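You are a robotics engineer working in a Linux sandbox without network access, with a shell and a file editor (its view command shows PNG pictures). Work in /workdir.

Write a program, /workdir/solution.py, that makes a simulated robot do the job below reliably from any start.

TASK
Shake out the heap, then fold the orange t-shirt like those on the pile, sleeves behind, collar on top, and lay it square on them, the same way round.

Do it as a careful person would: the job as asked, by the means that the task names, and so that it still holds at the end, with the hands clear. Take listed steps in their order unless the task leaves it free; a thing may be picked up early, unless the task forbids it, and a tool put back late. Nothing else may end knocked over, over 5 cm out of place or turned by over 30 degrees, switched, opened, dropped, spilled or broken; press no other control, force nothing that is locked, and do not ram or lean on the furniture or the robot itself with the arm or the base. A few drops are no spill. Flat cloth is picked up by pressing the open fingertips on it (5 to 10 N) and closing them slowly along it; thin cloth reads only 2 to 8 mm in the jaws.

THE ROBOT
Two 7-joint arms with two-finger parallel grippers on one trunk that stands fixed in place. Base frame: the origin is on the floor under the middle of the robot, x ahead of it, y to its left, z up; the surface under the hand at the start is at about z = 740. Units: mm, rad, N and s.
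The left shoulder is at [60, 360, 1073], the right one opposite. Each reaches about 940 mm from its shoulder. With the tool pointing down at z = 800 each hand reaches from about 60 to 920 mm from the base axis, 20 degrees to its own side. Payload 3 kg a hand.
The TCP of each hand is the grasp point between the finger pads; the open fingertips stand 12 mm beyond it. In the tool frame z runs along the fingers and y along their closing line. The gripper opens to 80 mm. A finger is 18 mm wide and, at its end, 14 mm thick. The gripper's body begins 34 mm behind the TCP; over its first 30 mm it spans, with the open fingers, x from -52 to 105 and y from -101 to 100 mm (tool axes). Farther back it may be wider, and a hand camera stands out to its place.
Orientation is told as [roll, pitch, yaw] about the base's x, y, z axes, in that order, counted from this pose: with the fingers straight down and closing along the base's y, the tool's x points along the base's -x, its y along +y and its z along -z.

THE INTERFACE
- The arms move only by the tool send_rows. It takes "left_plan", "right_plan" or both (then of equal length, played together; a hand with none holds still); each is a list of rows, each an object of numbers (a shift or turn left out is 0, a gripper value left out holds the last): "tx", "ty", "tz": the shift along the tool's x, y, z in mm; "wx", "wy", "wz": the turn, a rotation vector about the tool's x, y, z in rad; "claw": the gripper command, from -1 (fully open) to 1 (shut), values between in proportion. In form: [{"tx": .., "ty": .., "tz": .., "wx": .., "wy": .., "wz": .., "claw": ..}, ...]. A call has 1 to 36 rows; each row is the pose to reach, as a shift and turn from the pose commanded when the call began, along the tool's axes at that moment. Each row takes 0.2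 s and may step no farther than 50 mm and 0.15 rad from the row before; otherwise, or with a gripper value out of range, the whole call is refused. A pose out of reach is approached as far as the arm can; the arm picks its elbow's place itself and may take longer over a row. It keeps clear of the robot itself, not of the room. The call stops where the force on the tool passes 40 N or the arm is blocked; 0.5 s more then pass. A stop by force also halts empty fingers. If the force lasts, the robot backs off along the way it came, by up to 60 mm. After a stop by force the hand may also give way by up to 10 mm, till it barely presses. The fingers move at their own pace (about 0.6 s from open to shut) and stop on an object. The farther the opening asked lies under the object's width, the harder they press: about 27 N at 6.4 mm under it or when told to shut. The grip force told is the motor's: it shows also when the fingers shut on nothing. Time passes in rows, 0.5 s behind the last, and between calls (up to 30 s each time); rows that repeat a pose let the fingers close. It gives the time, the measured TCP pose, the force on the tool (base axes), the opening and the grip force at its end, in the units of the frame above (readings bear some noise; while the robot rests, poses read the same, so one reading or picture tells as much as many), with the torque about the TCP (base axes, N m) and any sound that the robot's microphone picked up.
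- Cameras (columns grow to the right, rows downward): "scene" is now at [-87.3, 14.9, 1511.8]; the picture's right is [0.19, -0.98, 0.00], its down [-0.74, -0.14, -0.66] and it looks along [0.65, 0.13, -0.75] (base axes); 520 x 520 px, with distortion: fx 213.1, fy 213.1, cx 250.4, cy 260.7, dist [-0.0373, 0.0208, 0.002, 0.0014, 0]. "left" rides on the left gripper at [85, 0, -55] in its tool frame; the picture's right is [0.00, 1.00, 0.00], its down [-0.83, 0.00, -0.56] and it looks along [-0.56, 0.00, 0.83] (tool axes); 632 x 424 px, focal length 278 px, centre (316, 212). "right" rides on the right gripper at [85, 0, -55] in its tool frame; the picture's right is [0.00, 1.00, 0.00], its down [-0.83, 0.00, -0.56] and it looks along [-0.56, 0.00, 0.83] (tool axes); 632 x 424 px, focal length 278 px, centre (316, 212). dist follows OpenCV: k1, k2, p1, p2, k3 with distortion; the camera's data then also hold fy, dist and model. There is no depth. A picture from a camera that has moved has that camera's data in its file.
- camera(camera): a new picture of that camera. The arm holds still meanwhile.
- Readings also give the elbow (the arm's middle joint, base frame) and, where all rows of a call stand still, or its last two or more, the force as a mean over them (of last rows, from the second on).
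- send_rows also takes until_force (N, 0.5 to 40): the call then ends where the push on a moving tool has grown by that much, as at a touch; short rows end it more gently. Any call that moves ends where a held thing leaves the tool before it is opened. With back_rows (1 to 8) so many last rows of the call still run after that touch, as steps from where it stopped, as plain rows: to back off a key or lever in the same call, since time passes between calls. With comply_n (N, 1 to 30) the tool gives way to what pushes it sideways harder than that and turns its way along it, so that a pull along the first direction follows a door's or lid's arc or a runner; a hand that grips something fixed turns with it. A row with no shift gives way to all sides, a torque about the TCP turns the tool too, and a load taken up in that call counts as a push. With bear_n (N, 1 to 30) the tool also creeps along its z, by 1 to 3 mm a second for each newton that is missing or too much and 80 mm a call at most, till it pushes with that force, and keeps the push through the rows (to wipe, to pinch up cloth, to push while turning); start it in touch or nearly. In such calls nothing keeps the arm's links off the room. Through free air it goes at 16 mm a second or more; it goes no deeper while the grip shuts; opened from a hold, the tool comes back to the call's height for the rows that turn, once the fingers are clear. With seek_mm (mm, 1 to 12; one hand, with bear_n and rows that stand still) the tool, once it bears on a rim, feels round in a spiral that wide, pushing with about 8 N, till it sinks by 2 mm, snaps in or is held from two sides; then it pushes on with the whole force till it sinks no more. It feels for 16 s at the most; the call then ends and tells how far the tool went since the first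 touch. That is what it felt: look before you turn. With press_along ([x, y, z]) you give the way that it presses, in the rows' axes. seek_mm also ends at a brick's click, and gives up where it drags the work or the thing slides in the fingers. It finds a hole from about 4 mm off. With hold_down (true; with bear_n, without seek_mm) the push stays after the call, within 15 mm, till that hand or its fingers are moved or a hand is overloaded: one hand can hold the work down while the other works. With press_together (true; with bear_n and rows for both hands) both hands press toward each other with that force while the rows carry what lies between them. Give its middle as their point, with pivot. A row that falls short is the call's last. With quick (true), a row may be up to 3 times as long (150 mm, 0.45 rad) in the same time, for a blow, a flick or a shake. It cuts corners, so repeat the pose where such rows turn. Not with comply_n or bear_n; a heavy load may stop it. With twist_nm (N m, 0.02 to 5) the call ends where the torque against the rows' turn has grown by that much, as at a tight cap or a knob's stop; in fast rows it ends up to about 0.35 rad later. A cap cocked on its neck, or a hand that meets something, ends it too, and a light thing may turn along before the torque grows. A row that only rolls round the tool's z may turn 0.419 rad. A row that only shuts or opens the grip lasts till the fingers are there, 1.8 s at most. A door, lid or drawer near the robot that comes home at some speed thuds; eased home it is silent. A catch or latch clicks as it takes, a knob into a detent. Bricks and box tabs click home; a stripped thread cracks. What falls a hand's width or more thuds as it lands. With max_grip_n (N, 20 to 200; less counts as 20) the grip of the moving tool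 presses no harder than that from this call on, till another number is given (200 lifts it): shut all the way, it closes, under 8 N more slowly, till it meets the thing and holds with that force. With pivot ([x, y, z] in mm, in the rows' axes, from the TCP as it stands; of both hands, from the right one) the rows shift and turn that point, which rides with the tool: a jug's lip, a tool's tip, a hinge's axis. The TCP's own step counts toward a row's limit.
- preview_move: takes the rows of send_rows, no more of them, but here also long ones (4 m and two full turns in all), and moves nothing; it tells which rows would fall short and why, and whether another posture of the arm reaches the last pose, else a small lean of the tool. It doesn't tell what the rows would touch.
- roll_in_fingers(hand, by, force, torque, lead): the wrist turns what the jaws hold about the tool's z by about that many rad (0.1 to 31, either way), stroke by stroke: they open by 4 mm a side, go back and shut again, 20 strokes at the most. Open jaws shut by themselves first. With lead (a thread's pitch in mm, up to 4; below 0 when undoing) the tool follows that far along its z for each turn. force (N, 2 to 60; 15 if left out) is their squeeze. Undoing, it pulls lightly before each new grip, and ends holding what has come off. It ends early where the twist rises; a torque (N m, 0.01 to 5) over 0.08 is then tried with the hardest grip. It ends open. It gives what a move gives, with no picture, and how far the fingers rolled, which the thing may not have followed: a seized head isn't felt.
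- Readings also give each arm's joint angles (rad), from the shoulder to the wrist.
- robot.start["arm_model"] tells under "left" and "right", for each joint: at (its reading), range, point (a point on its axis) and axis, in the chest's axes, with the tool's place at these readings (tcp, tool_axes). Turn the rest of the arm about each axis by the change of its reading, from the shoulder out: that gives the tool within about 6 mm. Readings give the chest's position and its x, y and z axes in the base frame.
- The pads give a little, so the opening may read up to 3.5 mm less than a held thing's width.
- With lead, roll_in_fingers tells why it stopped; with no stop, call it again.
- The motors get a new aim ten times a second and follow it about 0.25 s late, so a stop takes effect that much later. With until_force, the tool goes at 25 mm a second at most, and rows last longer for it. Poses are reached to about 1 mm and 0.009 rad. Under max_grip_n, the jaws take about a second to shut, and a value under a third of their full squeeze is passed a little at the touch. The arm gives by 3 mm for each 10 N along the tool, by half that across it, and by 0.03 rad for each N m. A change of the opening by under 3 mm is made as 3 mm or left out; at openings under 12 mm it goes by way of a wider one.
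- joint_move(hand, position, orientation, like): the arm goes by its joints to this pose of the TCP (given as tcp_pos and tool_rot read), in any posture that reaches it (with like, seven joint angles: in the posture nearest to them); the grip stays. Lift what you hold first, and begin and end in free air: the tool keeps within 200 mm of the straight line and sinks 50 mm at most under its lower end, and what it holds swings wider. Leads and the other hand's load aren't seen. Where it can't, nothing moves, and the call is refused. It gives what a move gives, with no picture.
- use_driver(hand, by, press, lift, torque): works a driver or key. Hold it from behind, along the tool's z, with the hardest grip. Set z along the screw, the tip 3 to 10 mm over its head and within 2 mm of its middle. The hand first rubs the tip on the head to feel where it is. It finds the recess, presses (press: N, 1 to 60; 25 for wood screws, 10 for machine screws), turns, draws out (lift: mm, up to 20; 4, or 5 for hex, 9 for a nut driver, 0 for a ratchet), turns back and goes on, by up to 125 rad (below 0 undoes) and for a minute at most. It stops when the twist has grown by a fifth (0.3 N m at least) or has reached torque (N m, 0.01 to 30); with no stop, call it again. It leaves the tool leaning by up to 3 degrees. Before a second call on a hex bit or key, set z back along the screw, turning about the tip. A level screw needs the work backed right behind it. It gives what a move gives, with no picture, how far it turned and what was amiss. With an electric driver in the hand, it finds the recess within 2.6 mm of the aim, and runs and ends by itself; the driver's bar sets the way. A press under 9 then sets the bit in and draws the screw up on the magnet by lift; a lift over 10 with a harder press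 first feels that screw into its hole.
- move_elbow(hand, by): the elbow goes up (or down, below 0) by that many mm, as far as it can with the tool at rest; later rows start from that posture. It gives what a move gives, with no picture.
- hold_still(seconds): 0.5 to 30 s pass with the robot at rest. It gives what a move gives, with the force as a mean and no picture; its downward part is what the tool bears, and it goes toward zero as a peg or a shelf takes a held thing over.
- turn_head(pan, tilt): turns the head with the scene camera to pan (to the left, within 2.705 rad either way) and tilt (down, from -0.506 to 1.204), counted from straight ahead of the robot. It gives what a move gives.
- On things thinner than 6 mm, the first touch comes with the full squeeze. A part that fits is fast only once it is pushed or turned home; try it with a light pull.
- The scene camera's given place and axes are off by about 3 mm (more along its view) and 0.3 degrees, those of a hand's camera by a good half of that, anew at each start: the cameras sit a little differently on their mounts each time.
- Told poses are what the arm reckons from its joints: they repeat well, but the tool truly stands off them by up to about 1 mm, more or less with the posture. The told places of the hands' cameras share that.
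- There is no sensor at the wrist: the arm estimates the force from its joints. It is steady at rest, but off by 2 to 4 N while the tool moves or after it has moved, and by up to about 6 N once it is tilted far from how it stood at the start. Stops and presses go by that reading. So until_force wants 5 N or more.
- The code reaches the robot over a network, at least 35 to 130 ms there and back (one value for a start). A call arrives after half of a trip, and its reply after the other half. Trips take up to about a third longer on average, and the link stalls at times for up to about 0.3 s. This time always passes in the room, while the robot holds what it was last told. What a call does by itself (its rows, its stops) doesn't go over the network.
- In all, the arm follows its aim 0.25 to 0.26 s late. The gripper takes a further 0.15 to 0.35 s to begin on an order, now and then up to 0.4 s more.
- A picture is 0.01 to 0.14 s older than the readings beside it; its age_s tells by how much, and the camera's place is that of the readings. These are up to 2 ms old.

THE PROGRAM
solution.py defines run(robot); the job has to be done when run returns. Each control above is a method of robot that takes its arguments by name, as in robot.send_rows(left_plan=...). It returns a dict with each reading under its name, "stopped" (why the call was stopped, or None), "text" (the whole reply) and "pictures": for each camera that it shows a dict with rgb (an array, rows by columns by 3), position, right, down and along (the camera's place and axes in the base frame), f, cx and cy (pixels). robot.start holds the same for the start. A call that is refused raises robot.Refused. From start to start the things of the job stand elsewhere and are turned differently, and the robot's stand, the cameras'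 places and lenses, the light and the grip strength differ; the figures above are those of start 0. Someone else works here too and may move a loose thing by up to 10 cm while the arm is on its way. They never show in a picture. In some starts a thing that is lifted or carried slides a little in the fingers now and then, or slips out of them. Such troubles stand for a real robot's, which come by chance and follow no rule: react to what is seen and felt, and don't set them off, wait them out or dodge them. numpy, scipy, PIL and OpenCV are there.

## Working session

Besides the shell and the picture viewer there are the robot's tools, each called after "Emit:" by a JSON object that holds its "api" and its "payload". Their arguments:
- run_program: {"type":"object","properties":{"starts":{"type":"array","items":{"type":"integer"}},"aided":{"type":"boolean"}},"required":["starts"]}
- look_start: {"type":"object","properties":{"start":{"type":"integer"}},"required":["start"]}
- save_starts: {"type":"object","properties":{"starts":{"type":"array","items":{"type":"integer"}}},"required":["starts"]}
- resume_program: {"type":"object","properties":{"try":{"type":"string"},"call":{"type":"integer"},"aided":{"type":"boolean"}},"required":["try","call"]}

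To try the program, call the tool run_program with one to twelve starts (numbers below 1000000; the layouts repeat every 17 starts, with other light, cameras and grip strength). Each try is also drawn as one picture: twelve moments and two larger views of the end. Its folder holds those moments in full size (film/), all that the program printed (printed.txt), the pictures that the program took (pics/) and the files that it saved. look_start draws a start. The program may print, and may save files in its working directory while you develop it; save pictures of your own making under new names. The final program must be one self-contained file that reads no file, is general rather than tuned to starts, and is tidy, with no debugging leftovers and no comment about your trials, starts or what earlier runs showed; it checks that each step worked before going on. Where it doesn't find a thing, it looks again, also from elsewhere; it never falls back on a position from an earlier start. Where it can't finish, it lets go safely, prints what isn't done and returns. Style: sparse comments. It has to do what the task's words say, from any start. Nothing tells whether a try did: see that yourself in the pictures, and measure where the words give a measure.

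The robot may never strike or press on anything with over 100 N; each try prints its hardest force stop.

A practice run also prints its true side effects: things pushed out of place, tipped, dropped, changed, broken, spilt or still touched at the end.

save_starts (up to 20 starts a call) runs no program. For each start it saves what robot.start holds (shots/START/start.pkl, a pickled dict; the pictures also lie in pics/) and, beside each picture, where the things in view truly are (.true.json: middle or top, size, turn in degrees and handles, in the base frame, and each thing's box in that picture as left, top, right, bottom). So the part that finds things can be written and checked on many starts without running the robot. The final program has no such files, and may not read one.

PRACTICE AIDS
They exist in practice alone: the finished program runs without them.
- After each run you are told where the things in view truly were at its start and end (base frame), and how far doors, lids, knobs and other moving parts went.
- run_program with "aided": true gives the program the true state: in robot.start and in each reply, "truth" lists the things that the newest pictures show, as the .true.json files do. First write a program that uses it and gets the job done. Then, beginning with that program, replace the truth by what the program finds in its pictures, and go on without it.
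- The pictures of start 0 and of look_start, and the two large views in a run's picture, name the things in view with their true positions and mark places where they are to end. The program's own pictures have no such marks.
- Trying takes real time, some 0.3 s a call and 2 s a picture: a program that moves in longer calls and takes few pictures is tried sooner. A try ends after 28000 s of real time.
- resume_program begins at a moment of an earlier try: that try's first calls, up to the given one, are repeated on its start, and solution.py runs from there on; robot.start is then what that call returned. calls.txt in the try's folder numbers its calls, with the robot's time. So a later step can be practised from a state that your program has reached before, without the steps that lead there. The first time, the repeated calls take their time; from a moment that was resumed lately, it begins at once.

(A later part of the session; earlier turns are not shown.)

```bash
cd /workdir; cat src/d_plan.py; cat src/a_head.py
```

```text
# ---------------------------------------------------------------- planning

# The underside of a hand in its tool frame: fingertips, palm, the box behind it and the camera's stalk.
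UNDERSIDE = np.array([(x, s * y, z) for s in (1, -1) for x, y, z in (
    (9, 32, 12), (-9, 32, 12), (0, 0, 12), (20, 100, -34), (-20, 100, -34), (31, 65, -34), (-31, 65, -34),
    (31, 30, -34), (-52, 22, -40), (72, 25, -43), (107, 25, -43))], float)

# For folding the left (1) and the right (-1) side: how the hand on the sleeve leans to pass under the other arm.
SLEEVE_PITCH = {1: -0.15, -1: -0.3}
# Where along the shirt a sleeve may be pinched, counted from the hem, and at what cost.
SLEEVE_STATIONS = {-325: 0.0, -345: 0.2, -305: 0.2, -288: 0.8}


def underside(p):
    return p[:3] + UNDERSIDE @ rotation(p).T


def apart(poses):
    """Whether there is room between the hands."""
    if len(poses) < 2:
        return True
    line = unit(heading(poses["left"] - poses["right"]))
    return (underside(poses["left"])[:, :2] @ line).min() > (underside(poses["right"])[:, :2] @ line).max() + 12


def lattice(us, vs):
    return np.stack(np.meshgrid(us, vs), -1).reshape(-1, 2).astype(float)


class Grip(NamedTuple):
    """Where a hand comes down, and how it shifts while it closes so as not to drag the cloth."""
    pose: np.ndarray
    shift: np.ndarray
    cost: float

    @property
    def closed(self):
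        return self.pose + self.shift


class Room:
    """What is known of the table: its near edge, its end at the wall on the left, its free surface and the pile."""

    def __init__(self):
        self.free = np.zeros(GRID.shape[:2], bool)
        self.edge = self.wall = self.pile = self.from_things = self.from_pile = None

    def find_edges(self, views):
        self.edge, self.wall = table_border(views, 0, -1, 700), table_border(views, 1, 1, 250) - 3

    def note(self, view):
        within = (GRID[..., 0] > self.edge) & (GRID[..., 1] < self.wall)
        surface = view.table(within & (GRID[..., 0] < self.edge + 550))
        for cloth in blobs(view.filled, 8000):
            surface |= cloth | (hull_mask(GRID[cloth]) & (self.free | view.pale()))
        seen = morph(view.seen, cv2.MORPH_ERODE, 8)
        self.free[seen] = (morph(surface, cv2.MORPH_CLOSE, 10) & within)[seen]
        if self.pile:
            self.set_pile(self.pile)

    def set_pile(self, pile):
        self.pile = pile
        self.from_pile = distance_from(hull_mask(pile.corners(4)))
        things = ~self.free & (GRID[..., 0] > self.edge + 12) & (self.from_pile > 25)
        self.from_things = distance_from(morph(things, cv2.MORPH_OPEN, 6))

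    def space(self, points):
        return np.minimum(sample(self.from_things, points), sample(self.from_pile, points))

    def clearance(self, p, shifts=np.zeros(2)):
        """The room round a hand at the pose, or at the pose shifted to many places."""
        points, heights = underside(p)[:, :2] + shifts[..., None, :], underside(p)[:, 2]
        pile = np.maximum(sample(self.from_pile, points), 3 * (heights - self.pile.top))
        table = 3 * (heights[UNDERSIDE[:, 2] < 0].min() - TABLE)
        return np.minimum(np.minimum(sample(self.from_things, points), pile).min(-1), table)

    def grips(self, hand, point, yaw, pitch=0.0, outward=(0.0, 0.0), opening=0.0, z=TOUCH, twist=1.6, roll=0.0):
        """The ways to pinch at a point that are in reach and clear of everything, nearest to the wish first."""
        if point[0] < self.edge + 15 or distance(hand, point) < LEAST_SPAN:
            return []
        found = []
        turns = np.linspace(-twist, twist, 2 * math.ceil(twist / 0.27) + 1)
        for turn, lean in itertools.product(turns, (0, -0.15, -0.3, -0.42, 0.15, 0.3, 0.42)):
            p = pose(point, z, yaw + turn, lean, roll)
            spare, clearance = spare_reach(hand, p), self.clearance(p)
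            if -3.0 < SIDE[hand] * p[3] < 1.9 and spare >= 0 and clearance >= 9:
                closing = np.r_[rotation(p)[:, 1], 0, 0, 0]
                cost = (1.6 * abs(turn) / twist + 2.5 * abs(lean - pitch)
                        + 0.06 * max(0, 20 - clearance) + 0.02 * max(0, 25 - spare))
                found.append(Grip(p, -(opening / 2 - 1) * (closing[:2] @ outward) * closing, cost))
        return sorted(found, key=lambda grip: grip.cost)

    def layout(self):
        """Where to lay the shirt, hem far and collar near, with room for the hands; the frame is at the hem."""
        cloth = np.vstack([lattice(range(-420, 11, 43), range(-160, 161, 40)),
                           lattice((-360, -325, -290), (-230, -195, 195, 230))])
        near = max(self.edge, 310)
        hems = lattice(np.arange(near + LENGTH - 90, near + LENGTH + 140, 5), np.arange(-200, 330, 5))
        best = []
        for angle in (0.0, 0.1, -0.1):
            axes = Frame(np.zeros(2), angle)

            def room(u, v, pitch):
                on_table = (hems + axes.at(u, v))[:, 0] > self.edge + 30
                return np.where(on_table, self.clearance(pose(axes.at(u, v), TOUCH, angle, pitch), hems), -40)

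            gaps = [self.space(hems[:, None] + axes.at(*cloth.T)).min(1)]
            for side, pitch in SLEEVE_PITCH.items():
                gaps.append(room(-27, side * 155, -0.15))
                gaps.append(np.max([room(u, side * 185, pitch) - 20 * cost for u, cost in SLEEVE_STATIONS.items()], 0))
            reach = np.max([np.linalg.norm(hems + axes.at(u, SIDE[hand] * v) - SHOULDER[hand][:2], axis=1)
                            for hand in HANDS for u, v in ((-18, 65), (-325, -200))], 0)
            overhang = np.maximum(0, near + 20 - (hems[:, 0] - LENGTH) + 150 * abs(angle))
            score = (np.minimum(np.min(gaps, 0), 26) - 20 * np.maximum(0, 6 - gaps[0]) - 0.15 * overhang
                     - 0.1 * np.maximum(0, reach - 750) - 0.4 * np.maximum(0, reach - 805) - 3 * np.maximum(0, reach - 830)
                     - 50 * abs(angle) - 0.02 * np.abs(hems[:, 1]))
            best.append((score.max(), Frame(hems[score.argmax()], angle)))
        return max(best, key=lambda option: option[0])[1]

    def landing(self):
        """A frame for the middle of the folded shirt: in both hands' reach, and as nearly abreast of the pile as can be."""
        pile = self.pile
        offsets = lattice(range(-200, 201, 10), range(-560, -319, 10))
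        places, axes = pile.frame.at(*offsets.T), Frame(np.zeros(2), np.clip(pile.frame.angle, -0.3, 0.15))
        taken = places[:, None] + axes.at(*np.vstack([lattice((-115, -40, 40, 115), (-95, 0, 95)),
                                                      [(-30, 185), (40, 185), (-92, 170), (-92, -170)]]).T)
        gap = np.minimum(self.space(taken).min(1), taken[:, :-2, 0].min(1) - max(self.edge, 310))
        reach = np.max([np.linalg.norm(places + axes.at(102, SIDE[hand] * 63) - SHOULDER[hand][:2], axis=1)
                        for hand in HANDS], 0)
        cramp = 415 - np.linalg.norm(places + axes.at(-92, 63) - SHOULDER["left"][:2], axis=1)
        cost = (np.abs(offsets[:, 0]) * np.exp((offsets[:, 1] + 320) / 250) - 0.12 * offsets[:, 1]
                + 3 * np.maximum(0, [25 - gap, reach - 850, cramp]).sum(0) + 0.2 * np.maximum(0, reach - 800))
        return Frame(places[cost.argmin()], axes.angle)
"""Shake out a heaped T-shirt, fold it like those on the pile and lay it on them."""
import contextlib
import functools
import itertools
import math
from typing import NamedTuple

import cv2
import numpy as np
from scipy import ndimage
from scipy.spatial.transform import Rotation

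HANDS = ("left", "right")
SIDE = {"left": 1, "right": -1}
TABLE = 740.0
QUARTER = math.pi / 2

# The garment lying flat: width of the body, and length from the hem to the collar's tips.
BODY, LENGTH = 320.0, 422.0


class Setback(Exception):
    """A step did not work; the job can go on from a new look."""


class OutOfReach(Setback):
    """No grip was found for a step; nothing has been moved."""


class Lost(Setback):
    """The shirt is not to be seen beside the pile."""


class Hopeless(Exception):
    """The job cannot go on."""


def unit(angle):
    return np.array([math.cos(angle), math.sin(angle)])


def heading(v):
    return math.atan2(v[1], v[0])


def wrap(angle, period=2 * math.pi):
    return (angle + period / 2) % period - period / 2


class Frame(NamedTuple):
    """Axes on the table: u runs along the angle, v to its left."""
    origin: np.ndarray
    angle: float

    @property
    def axes(self):
        return np.array([unit(self.angle), unit(self.angle + QUARTER)])

    def at(self, u, v=0.0):
        return self.origin + np.stack(np.broadcast_arrays(u, v), -1) @ self.axes

    def local(self, points):
        return (points - self.origin) @ self.axes.T
```

```bash
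cd /workdir; sed -n 328,420p src/e_job.py; cat src/z_dbg.py; cat dev/cap.py
```

```text
                and (collar < 22 - LENGTH or frame.at(collar)[0] < self.room.edge + 12)
                and all(all(self.side_grips(shape, frame, s).values()) for s in (1, -1))
                and all(self.hem_grips(frame, (-18, -18), (66, -66)).values()))

    def take_up(self, points, opening, hover):
        """Pinch two points, one for each hand, and hang the shirt from them high over the table."""
        line = wrap(heading(points["left"] - points["right"]) - QUARTER)
        start, span = (points["left"] + points["right"]) / 2, min(np.linalg.norm(points["left"] - points["right"]), 480)
        air, _ = self.airing_places()

        def holding(grips, frame, u, z, gap):
            twist = {hand: np.clip(grips[hand].pose[3] - line + SIDE[hand] * QUARTER, -0.3, 0.3) for hand in HANDS}
            return {hand: pose(frame.at(u, SIDE[hand] * gap / 2), TABLE + z,
                               frame.angle - SIDE[hand] * QUARTER + twist[hand]) for hand in HANDS}

        def lifting(grips):
            frames = [(Frame(start + s * (air.origin - start), line + t * (air.angle - line)), z)
                      for s, t, z in ((0.3, 0.5, 190), (0.7, 1, 320), (1, 1, 515))]
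            return by_hand([{hand: placed(grips[hand].pose, z=TABLE + 70) for hand in HANDS}]
                           + [holding(grips, frame, 0, z, span) for frame, z in frames])

        options = {hand: self.room.grips(hand, points[hand], line - SIDE[hand] * QUARTER) for hand in HANDS}
        chosen = self.choose(options, hover, lifting)
        self.pinch(chosen, hover, opening)
        self.carry(lifting(chosen))
        return functools.partial(holding, chosen), air, span

    def shake(self, both, air, gap, wanted):
        """Draw the hands apart, no farther than the cloth allows, and shake; return their gap."""
        arms = self.arms
        if wanted > gap + 6:
            taut = arms.go(by_hand([both(air, 0, 515, wanted)]), step=3, until_force=5)
            gap = np.linalg.norm((arms.pose("left") - arms.pose("right"))[:2]) - (16 if taut else 0)
            self.check_hold(HANDS)
        swings = [both(air, 40 * s, 515 + 50 * s, gap) for s in (0, 1, -1, 1, -1, 0, 0)]
        arms.play({hand: [leaned(hand, p) for p in way] for hand, way in by_hand(swings).items()}, quick=True)
        self.check_hold(HANDS)
        return gap

    def spread_by_tips(self, shape):
        pairs = [np.array(pair) for pair in itertools.combinations(shape.tips, 2) if math.dist(*pair) > 190]
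        for pair in sorted(pairs, key=self.promise, reverse=True)[:12]:
            with contextlib.suppress(OutOfReach):
                return self.spread_loosely(shared(self.behind(shape, pair)))
        raise OutOfReach("no two tips of the shirt are in reach")

    def spread_by_shoulders(self, shape):
        near = shape.tips[shape.tips[:, 0] < shape.centre[0]]
        tips = [max(near, key=lambda tip: SIDE[hand] * tip[1] - 0.45 * tip[0]) for hand in HANDS]
        self.spread_loosely(shared(self.behind(shape, tips)))

    def behind(self, shape, tips):
        """Points to pinch: a little inside the tips, and clear of the table's edge."""
        return [np.maximum(shape.inset(tip, 25), (self.room.edge + 22, -np.inf)) for tip in tips]

    def promise(self, tips):
        """True corners of the shirt lie far apart, and they hung low when it was last held up."""
        hung = 0.0
        if len(self.last_held) == 2:
            first, second = self.last_held
            hung = np.abs(Frame(first, heading(second - first)).local(tips)[:, 1]).sum()
        misses = sum(math.dist(tip, old[:2]) < 80 for tip in tips for old in self.failed)
        return math.dist(*tips) + 0.45 * hung - 170 * self.held_before(tips).all() - 60 * misses

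    def turn_over(self, shape, hem):
        """Lay the shirt sideways; when it is next taken by the hem, it comes down on its other face."""
        for side in (1, -1) if hem.origin[1] < 60 else (-1, 1):
            own = HANDS[side < 0]
            sleeve = hem.at(-320, side * (shape.sides(hem, [-320])[side][0] - 25))
            with contextlib.suppress(OutOfReach):
                return self.spread_loosely({own: shape.corners(hem, 25)[int(side < 0)], other(own): sleeve})
        raise OutOfReach("neither side of the shirt is in reach")

    def spread_loosely(self, points):
        """Hang the cloth from two points and lay it out, its free end away from the robot."""
        both, air, gap = self.take_up(points, 45, TABLE + 150)
        gap = self.shake(both, air, gap, 410)
        _, frame = self.airing_places()
        narrow = min(gap, 380)
        self.arms.go(by_hand([both(frame, 70, 360, gap), both(frame, 70, 290, gap),
                              both(frame, -190, 90, (gap + narrow) / 2), both(frame, -280, 55, narrow)]))
        self.spot = frame.at(-150)
        self.release(HANDS, 40)

    def spread_by_hem(self, shape, hem):
        """Hang the shirt from the corners of its hem and draw it out flat, collar near and hem far."""
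        frame = self.room.layout()
        both, air, gap = self.take_up(shared(shape.corners(hem, HEM_INSET)), 35, TABLE + 130)
        gap = self.shake(both, air, gap + 3, BODY - 2 * HEM_INSET)
        self.carry(by_hand([both(frame, -480, 470, gap)]))
        self.arms.go(by_hand([both(frame, -450, 390, gap), both(frame, -94, 60, gap), both(frame, -22, 25, gap)]))
        self.spot = frame.at(-205)
        self.release(HANDS, 40)


# ==== DEV ====
import time, pickle
T0 = time.time()
def _r(v): return [round(float(x)) for x in v]
def _truth(a, name='orange t-shirt'):
    tr = a.now.get('truth')
    if isinstance(tr, dict): tr = tr.get('things')
    return [t for t in tr or [] if t['name'] == name]
LOG = open('log.txt', 'w')
def log(*a):
    print(*a, file=LOG, flush=True)
_print = print
def print(*a, **k):
    _print(*a, **k); k.get('file') or log('PRINT', *a)
N = [0]
_call = Arms.call
LIMIT = [420]
class Enough(BaseException): pass
_run = run
def run(robot):
    try: main(robot)
    except Enough: print('dev: time is up')
main = _run
def call(self, control, **kw):
    if self.now['clock'] - self.robot.start['clock'] > LIMIT[0]: raise Enough
    r = _call(self, control, **kw); N[0] += 1; n = self.now
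    if control == 'camera':
        t = _truth(self)
        log(N[0], 'camera', kw['camera'], *(('own', [_r(c) for c in t[0]['own_corners']], 'neck', _r(t[0]['neck']), 'open', t[0]['lies_open'], 'top', t[0]['top_z']) if t else ()))
    else:
        log(N[0], control, {k: v for k, v in kw.items() if 'plan' not in k and k not in ('like','position','orientation')} or '', f"t={n['clock']} real={time.time()-T0:.0f}",
            *(f"{h[0]}:{_r(n[h+'_tcp_pos'])} y{n[h+'_tool_rot'][2]:.2f} p{n[h+'_tool_rot'][1]:.2f} w{n[h+'_width']} g{n[h+'_grip_force']:.0f} Fz{n[h+'_ft_force'][2]:.0f} Ey{n[h+'_elbow'][1]:.0f} q{n[h+'_joint angles'][2]:.1f}" for h in HANDS),
            r['stopped'] or '', *[t for t in r['text'].split('\n') if 'short' in t or 'heard' in t or 'ound' in t[:20]])
    return r
Arms.call = call
_fits = Arms.fits
def fits(self, ways):
    rows = self.plans({hand: [leaned(hand, p) for p in way] for hand, way in ways.items()})
    t = self.robot.preview_move(**rows)['text']
    log('   preview', {h[0]: np.round(w[2][3:5], 2).tolist() for h, w in ways.items()}, t[:200].replace('\n', ' | '))
    return 'fall short' not in t
Arms.fits = fits
def _wrap(owner, name, show=None):
    f = getattr(owner, name)
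    def g(*a, **k):
        if show is None: log('>>', name)
        r = f(*a, **k)
        if show: log('==', name, show(r, *a, **k))
        return r
    setattr(owner, name, g)
for _n in 'survey shake_out spread_by_tips spread_by_shoulders spread_by_hem turn_over fetch fetch_from_pile turn_face_up draw press fold_sides fold_in_half stack let_go trail'.split(): _wrap(Job, _n)
_fr = lambda f: (_r(f.origin), round(f.angle, 3))
_wrap(Room, 'layout', lambda r, s: (_fr(r), 'edge', s.edge, 'wall', s.wall))
_wrap(Job, 'measure_pile', lambda r, *a: r and (_fr(r.frame), _r(r[1:])))
_wrap(Job, 'lies_ready', lambda r, *a: r)
_wrap(Shape, 'hems', lambda r, *a: (len(r), [_fr(h) for h in r[:3]]))
_wrap(Shape, 'aligned', lambda r, s, *a, **k: (_fr(r), 'ends', _r(s.ends(r)), {q: np.nan_to_num(v).round().astype(int).tolist() for q, v in s.sides(r, np.linspace(-25, -405, 20)).items()}))
_wrap(Job, 'choose', lambda r, s, *a: {h: (_r(g.pose[:2]), np.round(g.pose[3:5], 2).tolist(), round(float(s.room.clearance(g.pose)))) for h, g in r.items()})
_nc = newly_covered
def newly_covered(a, b):
    r = _nc(a, b); log('== newly_covered', r); return r

_nearest = nearest
def nearest(frames, point, limit):
    r = _nearest(frames, point, limit); log('== motif', r and (_r(r.origin - point), round(r.angle, 3)), len(frames)); return r
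_wrap(Room, 'landing', lambda r, s: (_fr(r), _r(s.pile.frame.local(r.origin))))
_wrap(Job, 'folded', lambda r, *a: (_fr(r.frame), _r(r[1:3])))
_wrap(Job, 'print_on', lambda r, *a: (_fr(r[0]), int(r[1])))
_wrap(Job, 'on_pile', lambda r, s, *a: ('offset, overhang', _r(r), 'pile', [_r(t['centre']) for t in _truth(s.arms, 'folded orange t-shirt')],
      'true', [[_r(s.room.pile.frame.local(np.array(c[:2]))) + [round(c[2])] for c in t['own_corners'] + [t['neck'], t['centre']]] + [t['top_z']] for t in _truth(s.arms)]))

LIMIT[0] = 800
```

```bash
cd /workdir; cat src/b_vision.py; ls runs | tail -30; cat dev/fin.py
```

```text
# ---------------------------------------------------------------- seeing

CELL = 2.0
CORNER = np.array([150.0, -650.0])
GRID = CORNER + CELL * np.stack(np.mgrid[:550, :800], -1)
# Tints of the cloth and the table: log(red / green), log(blue / green).
ORANGE, BLUE = np.array([0.56, -0.5]), np.array([-0.24, 0.23])


def sample(layer, points):
    index = np.rint((np.asarray(points) - CORNER) / CELL).astype(int)
    return layer[np.clip(index[..., 0], 0, layer.shape[0] - 1), np.clip(index[..., 1], 0, layer.shape[1] - 1)]


def disc(radius):
    size = 2 * round(radius / CELL) + 1
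    return cv2.getStructuringElement(cv2.MORPH_ELLIPSE, (size, size))


def morph(mask, operation, radius):
    return cv2.morphologyEx(mask.astype(np.uint8), operation, disc(radius)) > 0


def blobs(mask, least_area):
    labels, count = ndimage.label(mask)
    areas = np.bincount(labels.ravel(), minlength=count + 1)[1:] * CELL ** 2
    return [labels == k + 1 for k in np.argsort(-areas) if areas[k] >= least_area]


def hull_mask(points):
    cells = np.rint((points - CORNER) / CELL).astype(np.int32)[:, ::-1]
    return cv2.fillConvexPoly(np.zeros(GRID.shape[:2], np.uint8), cv2.convexHull(cells.copy()), 1) > 0


def distance_from(mask):
    """Distance from a region, negative inside it."""
    outside, inside = (cv2.distanceTransform(m.astype(np.uint8), cv2.DIST_L2, 5) for m in (~mask, mask))
    return CELL * (outside - inside)


def is_orange(tint):
    red, blue = tint[..., 0], tint[..., 1]
    return (red > 0.39) & (blue < -0.2) & (blue > -0.3 - 1.1 * red)


def colours(picture):
    """Per pixel: the tint, with the camera's colour cast taken out, and the brightness of blue."""
    rgb = cv2.GaussianBlur(picture["rgb"].astype(np.float32), (0, 0), 0.8)
    level = np.log(rgb + 3)
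    tint = level[..., [0, 2]] - level[..., [1]]
    warmth = tint[..., 0] - tint[..., 1]
    tint -= np.clip(np.median(tint[warmth <= np.percentile(warmth, 5)], 0) - BLUE, -0.3, 0.3)
    cloth = is_orange(tint)
    if cloth.sum() > 500:
        tint -= np.clip(np.median(tint[cloth], 0) - ORANGE, -0.1, 0.1)
    return np.dstack([tint, rgb[..., 2]])


def newly_covered(before, after):
    """The pixels of a fixed camera that showed bare table and now show cloth."""
    old = colours(before)
    bare = old[..., 0] - old[..., 1] < -0.22
    return int(ndimage.binary_opening(bare & is_orange(colours(after)), np.ones((2, 2))).sum())


class View:
    """A hand camera's picture, seen from above on a level plane at height z."""

    def __init__(self, picture, z, opened=True):
        self.picture, self.z = picture, z
        self.eye = np.asarray(picture["position"], float)
        rays = np.dstack([GRID, np.full(GRID.shape[:2], z)]) - self.eye
        depth = np.maximum(rays @ picture["along"], 1e-3)
        a, b = rays @ picture["right"] / depth, rays @ picture["down"] / depth
        column, row = picture["cx"] + picture["f"] * a, picture["cy"] + picture["f"] * b
        rows, columns = picture["rgb"].shape[:2]
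        fingers = (b > 0.25) & (np.abs(a) > 0.32) & (np.abs(a) < 0.32 + 1.2 * b) & opened
        self.seen = (column > 1) & (column < columns - 2) & (row > 1) & (row < rows - 2) & ~fingers
        layers = cv2.remap(colours(picture), column.astype(np.float32), row.astype(np.float32), cv2.INTER_LINEAR)
        self.tint, self.blue = layers[..., :2], layers[..., 2]
        self.warmth = self.tint[..., 0] - self.tint[..., 1]
        sure = morph(self.seen & is_orange(self.tint), cv2.MORPH_OPEN, 2)
        self.cloth = sure | (morph(sure, cv2.MORPH_DILATE, 4) & self.seen & (self.warmth > 0.35))
        self.filled = ndimage.binary_fill_holes(self.cloth)

    def cast(self, points, z):
        """Where points at height z appear on this view's plane."""
        return self.eye[:2] + (points - self.eye[:2]) * (self.eye[2] - self.z) / (self.eye[2] - z)

    def pale(self):
        if not self.cloth.any():
            return self.cloth
        return self.seen & (self.blue > 2.0 * np.median(self.blue[self.cloth])) & (self.warmth > -0.2) & ~self.cloth

    def motifs(self):
        """Frames of the pale prints that lie wholly on orange cloth; u is across the print's longer side."""
        found = []
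        for blob in blobs(morph(self.pale() & self.filled, cv2.MORPH_CLOSE, 8), 3000):
            points = GRID[blob]
            spread, axes = np.linalg.eigh(np.cov(points.T))
            if spread[1] < 50 ** 2 and 1.3 < spread[1] / spread[0] < 8:
                found.append(Frame(points.mean(0), heading(axes[:, 0])))
        return found

    def table(self, probe):
        """The surface that has the colour prevailing in the probe region."""
        bare = self.seen & ~self.filled
        if not (bare & probe).any():
            return np.zeros_like(bare)
        usual = np.median(self.tint[bare & probe], 0)
        alike = np.linalg.norm(cv2.GaussianBlur(self.tint.copy(), (0, 0), 1.5) - usual, axis=-1) < 0.19
        return morph(bare & alike, cv2.MORPH_OPEN, 6)


def table_border(views, axis, sign, start):
    """Where the table top ends, going along a base axis: at a straight step to a warmer colour, or out of sight."""
    warmth = np.ma.array([view.warmth for view in views], mask=[~view.seen | view.filled for view in views])
    lines = np.moveaxis(warmth, axis + 1, 0).reshape(warmth.shape[axis + 1], -1)
    places = CORNER[axis] + CELL * np.arange(len(lines))
    steps = sign * (lines[8:] - lines[:-8])
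    rise = np.ma.median(steps, 1).filled(0) * (steps.count(1) > 100) * (sign * (places[4:-4] - start) > 0)
    if rise.max() < 0.12:
        return sign * float(np.max(sign * places[lines.count(1) > 100]))
    return float(np.median(places[4:-4][rise > 0.7 * rise.max()]))


def nearest(frames, point, limit):
    close = [frame for frame in frames if np.linalg.norm(frame.origin - point) < limit]
    return min(close, key=lambda frame: np.linalg.norm(frame.origin - point), default=None)


def extents(points, stations, half=4.0):
    """Least and greatest v of local points in bands around the stations on u; nan where there are none."""
    out = np.full((len(stations), 2), np.nan)
    for k, u in enumerate(stations):
        band = points[np.abs(points[:, 0] - u) <= half, 1]
        if len(band):
            out[k] = band.min() - CELL / 2, band.max() + CELL / 2
    return out[:, 0], out[:, 1]


class Pile(NamedTuple):
    """The stack of folded shirts; the frame is at its middle and u points to the collar."""
    frame: Frame
    width: float
    length: float
    top: float
    motif: float

    def corners(self, margin=0.0):
        u, v = self.length / 2 + margin, self.width / 2 + margin
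        return self.frame.at(np.array([u, u, -u, -u]), np.array([v, -v, -v, v]))

    def silhouette(self, view, margin):
        return hull_mask(np.vstack([view.cast(self.corners(margin), z) for z in (TABLE, self.top)]))


def folded_shirt(picture, motif, top):
    """The folded shirt round a print, from a picture taken above it; None if there is no such shape."""
    rim = View(picture, top - 16)
    blob = next((b for b in blobs(rim.filled, 15000) if sample(b, motif.origin)), None)
    if blob is None:
        return None
    steps = np.arange(0.0, 220.0)

    def reach(u, v, du, dv):
        inside = sample(blob, motif.at(np.asarray(u)[..., None] + du * steps, np.asarray(v)[..., None] + dv * steps))
        return np.where(inside.all(-1), steps[-1], inside.argmin(-1))

    lanes = np.linspace(-60, 60, 13)
    ahead, behind = reach(0.0, lanes, 1, 0), reach(0.0, lanes, -1, 0)
    if np.median(behind) > np.median(ahead):
        return folded_shirt(picture, motif._replace(angle=wrap(motif.angle + math.pi)), top)
    front, back = np.percentile(ahead, 85) + 4, np.median(behind)
    left, right = (np.percentile(reach(np.linspace(-40, 100, 15), 0.0, 0, s), 40) for s in (1, -1))
    width, length = min(left + right, 2 * min(left, right) + 10) + 4, front + back
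    if not (0.45 * BODY < width < 0.75 * BODY and 0.4 * LENGTH < length < 0.65 * LENGTH):
        return None
    return Pile(Frame(motif.at((front - back) / 2), motif.angle), width, length, top, (back - front) / 2)


def height_by_parallax(first, second):
    """The height of a point, from (view, place on its plane) in two views."""
    (a, p), (b, q) = first, second
    slope_a, slope_b = (p - a.eye[:2]) / (a.z - a.eye[2]), (q - b.eye[:2]) / (b.z - b.eye[2])
    gap = (p - slope_a * a.z) - (q - slope_b * b.z)
    return float(-gap @ (slope_a - slope_b) / np.sum((slope_a - slope_b) ** 2))


class Shape:
    """The outline of the loose shirt."""

    def __init__(self, mask, view):
        self.mask = mask
        self.points = GRID[mask & ~morph(mask, cv2.MORPH_ERODE, 2)]
        self.centre = GRID[mask].mean(0)
        self.printed = (view.pale() & mask).sum() * CELL ** 2 > 1200
        hull = cv2.convexHull(self.points.astype(np.float32))
        self.tips = cv2.approxPolyDP(hull, 5, True)[:, 0].astype(float)

    def inset(self, tip, depth):
        """The point about that deep in the cloth behind a tip."""
        cloth = GRID[self.mask]
        near = cloth[np.linalg.norm(cloth - tip, axis=1) < 1.6 * depth].mean(0)
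        return tip + depth * (near - tip) / np.linalg.norm(near - tip)

    def edge(self, frame, lanes):
        """How far the cloth reaches along u, in lanes that lie to the left of the frame's u axis by that much."""
        return extents(frame.local(self.points)[:, ::-1], lanes)[1]

    def hems(self):
        """Frames at the straight edges of the body's width between square corners, the best first; u points out."""
        found = []
        for angle in np.radians(np.arange(-180, 180, 2)):
            frame = Frame(self.centre, angle)
            frame = Frame(frame.at(frame.local(self.points)[:, 0].max()), angle)
            reach = self.sides(frame, [-40, -65, -90, -115])
            width, middle = np.mean(reach[1] + reach[-1]), np.mean(reach[1] - reach[-1]) / 2
            if not 0.82 * BODY < width < 1.08 * BODY:
                continue
            edge = self.edge(frame, middle + np.linspace(-0.42, 0.42, 10) * width)
            flaws = np.abs(np.r_[edge - np.median(edge), reach[1] - middle - width / 2, reach[-1] + middle - width / 2])
            if np.all(flaws < 20):
                found.append((flaws.mean() + 0.1 * abs(width - BODY), Frame(frame.at(np.median(edge), middle), angle)))
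        return [frame for _, frame in sorted(found, key=lambda hem: hem[0])]

    def corners(self, frame, inset):
        """The points that far inside the two corners of the edge at the frame."""
        lanes = [s * (reach[0] - inset) for s, reach in self.sides(frame, [-35]).items()]
        return frame.at(self.edge(frame, lanes) - inset, lanes)

    def sides(self, frame, stations):
        """How far the cloth reaches to the left (key 1) and to the right (key -1) of the frame's u axis."""
        low, high = extents(frame.local(self.points), stations)
        return {1: high, -1: -low}

    def ends(self, frame):
        """Least and greatest u near the frame's axis."""
        low, high = extents(frame.local(self.points)[:, ::-1], np.linspace(-65, 65, 11))
        if np.isnan(high).sum() > 5:
            raise Setback("the shirt is not where it was left")
        return np.nanpercentile(low, 15), np.nanmedian(high)

    def aligned(self, frame, depth, side=0, half=0.0):
        """The frame, set on the end that u points to and on the middle line of the cloth behind it.

        With a side, that line is taken to run the given half widths from this side's edge.
        """
        stations = np.linspace(-25, -depth, 12)
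        frame = Frame(frame.at(0.0, frame.local(self.centre)[1]), frame.angle)
        for _ in range(3):
            frame = Frame(frame.at(self.ends(frame)[1]), frame.angle)
            reach = self.sides(frame, stations)
            line = side * (reach[side] - half) if side else (reach[1] - reach[-1]) / 2
            good = np.isfinite(line)
            if good.sum() < 7:
                raise Setback("the shirt has lost its shape")
            slope, offset = np.polyfit(stations[good], line[good], 1)
            frame = Frame(frame.at(0.0, offset), frame.angle + math.atan(slope))
        return frame

045_start248
045_start252
045_start253
045_start254
046_start248
047_start248
048_start255
048_start256
048_start258
048_start259
048_start260
048_start263
048_start265
048_start266
048_start267
048_start268
048_start280
048_start282
049_start257
049_start259
049_start260
049_start261
049_start262
049_start264
049_start269
049_start270
049_start271
049_start276
049_start277
049_start280
# fin.py out runs... : last picture of the pile from above in the pile's frame, with the pile's true outline
import sys,re,glob,numpy as np,cv2
sys.path.insert(0,'/workdir/dev')
from tv import load,sheet
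from base import project
P={0:(547,414,-23),1:(546,477,-18),2:(716,283,0),3:(644,292,-21),4:(784,360,13),5:(581,595,19),6:(665,428,-1),7:(452,345,16),8:(733,329,14),9:(807,462,5),10:(712,342,15),11:(614,395,11),12:(615,331,-6),13:(561,269,18),14:(669,507,0),15:(804,327,-17),16:(649,344,-32)}
def pic(f,lay,z=795,s=1.15,h=170):
    x,y,a=P[lay%17]; a=np.radians(a); p=load(f)
    U,V=np.meshgrid(np.arange(h,-h,-1/s),np.arange(h*.85,-h*.85,-1/s),indexing='ij')
    W=np.stack([x+U*np.cos(a)-V*np.sin(a),y+U*np.sin(a)+V*np.cos(a),np.full_like(U,z)],-1)
    uv=project(p,W).astype(np.float32)
    im=cv2.remap(p['rgb'],uv[...,0],uv[...,1],cv2.INTER_CUBIC)
    im=np.ascontiguousarray(np.clip(im*(150/np.percentile(im,75)),0,255).astype(np.uint8))
    q=lambda u,v:(int((h*.85-v)*s),int((h-u)*s))
    cv2.rectangle(im,q(114.5,94.5),q(-114.5,-94.5),(0,255,0),1)
    cv2.putText(im,f.split('/')[-3]+' '+f.split('/')[-1][:3],(4,12),0,0.4,(255,255,255))
    return im
if __name__=='__main__':
    ims=[]
    for r in sys.argv[3:]:
        r,_,k=r.partition(':')
        lay=int(r.rstrip('/').split('start')[-1]); fs=sorted(glob.glob(r+'/pics/*left.png'))
        for i in (k or '-1').split(','): ims.append(pic(fs[int(i)],lay))
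    sheet(ims,int(sys.argv[2]),sys.argv[1])
```

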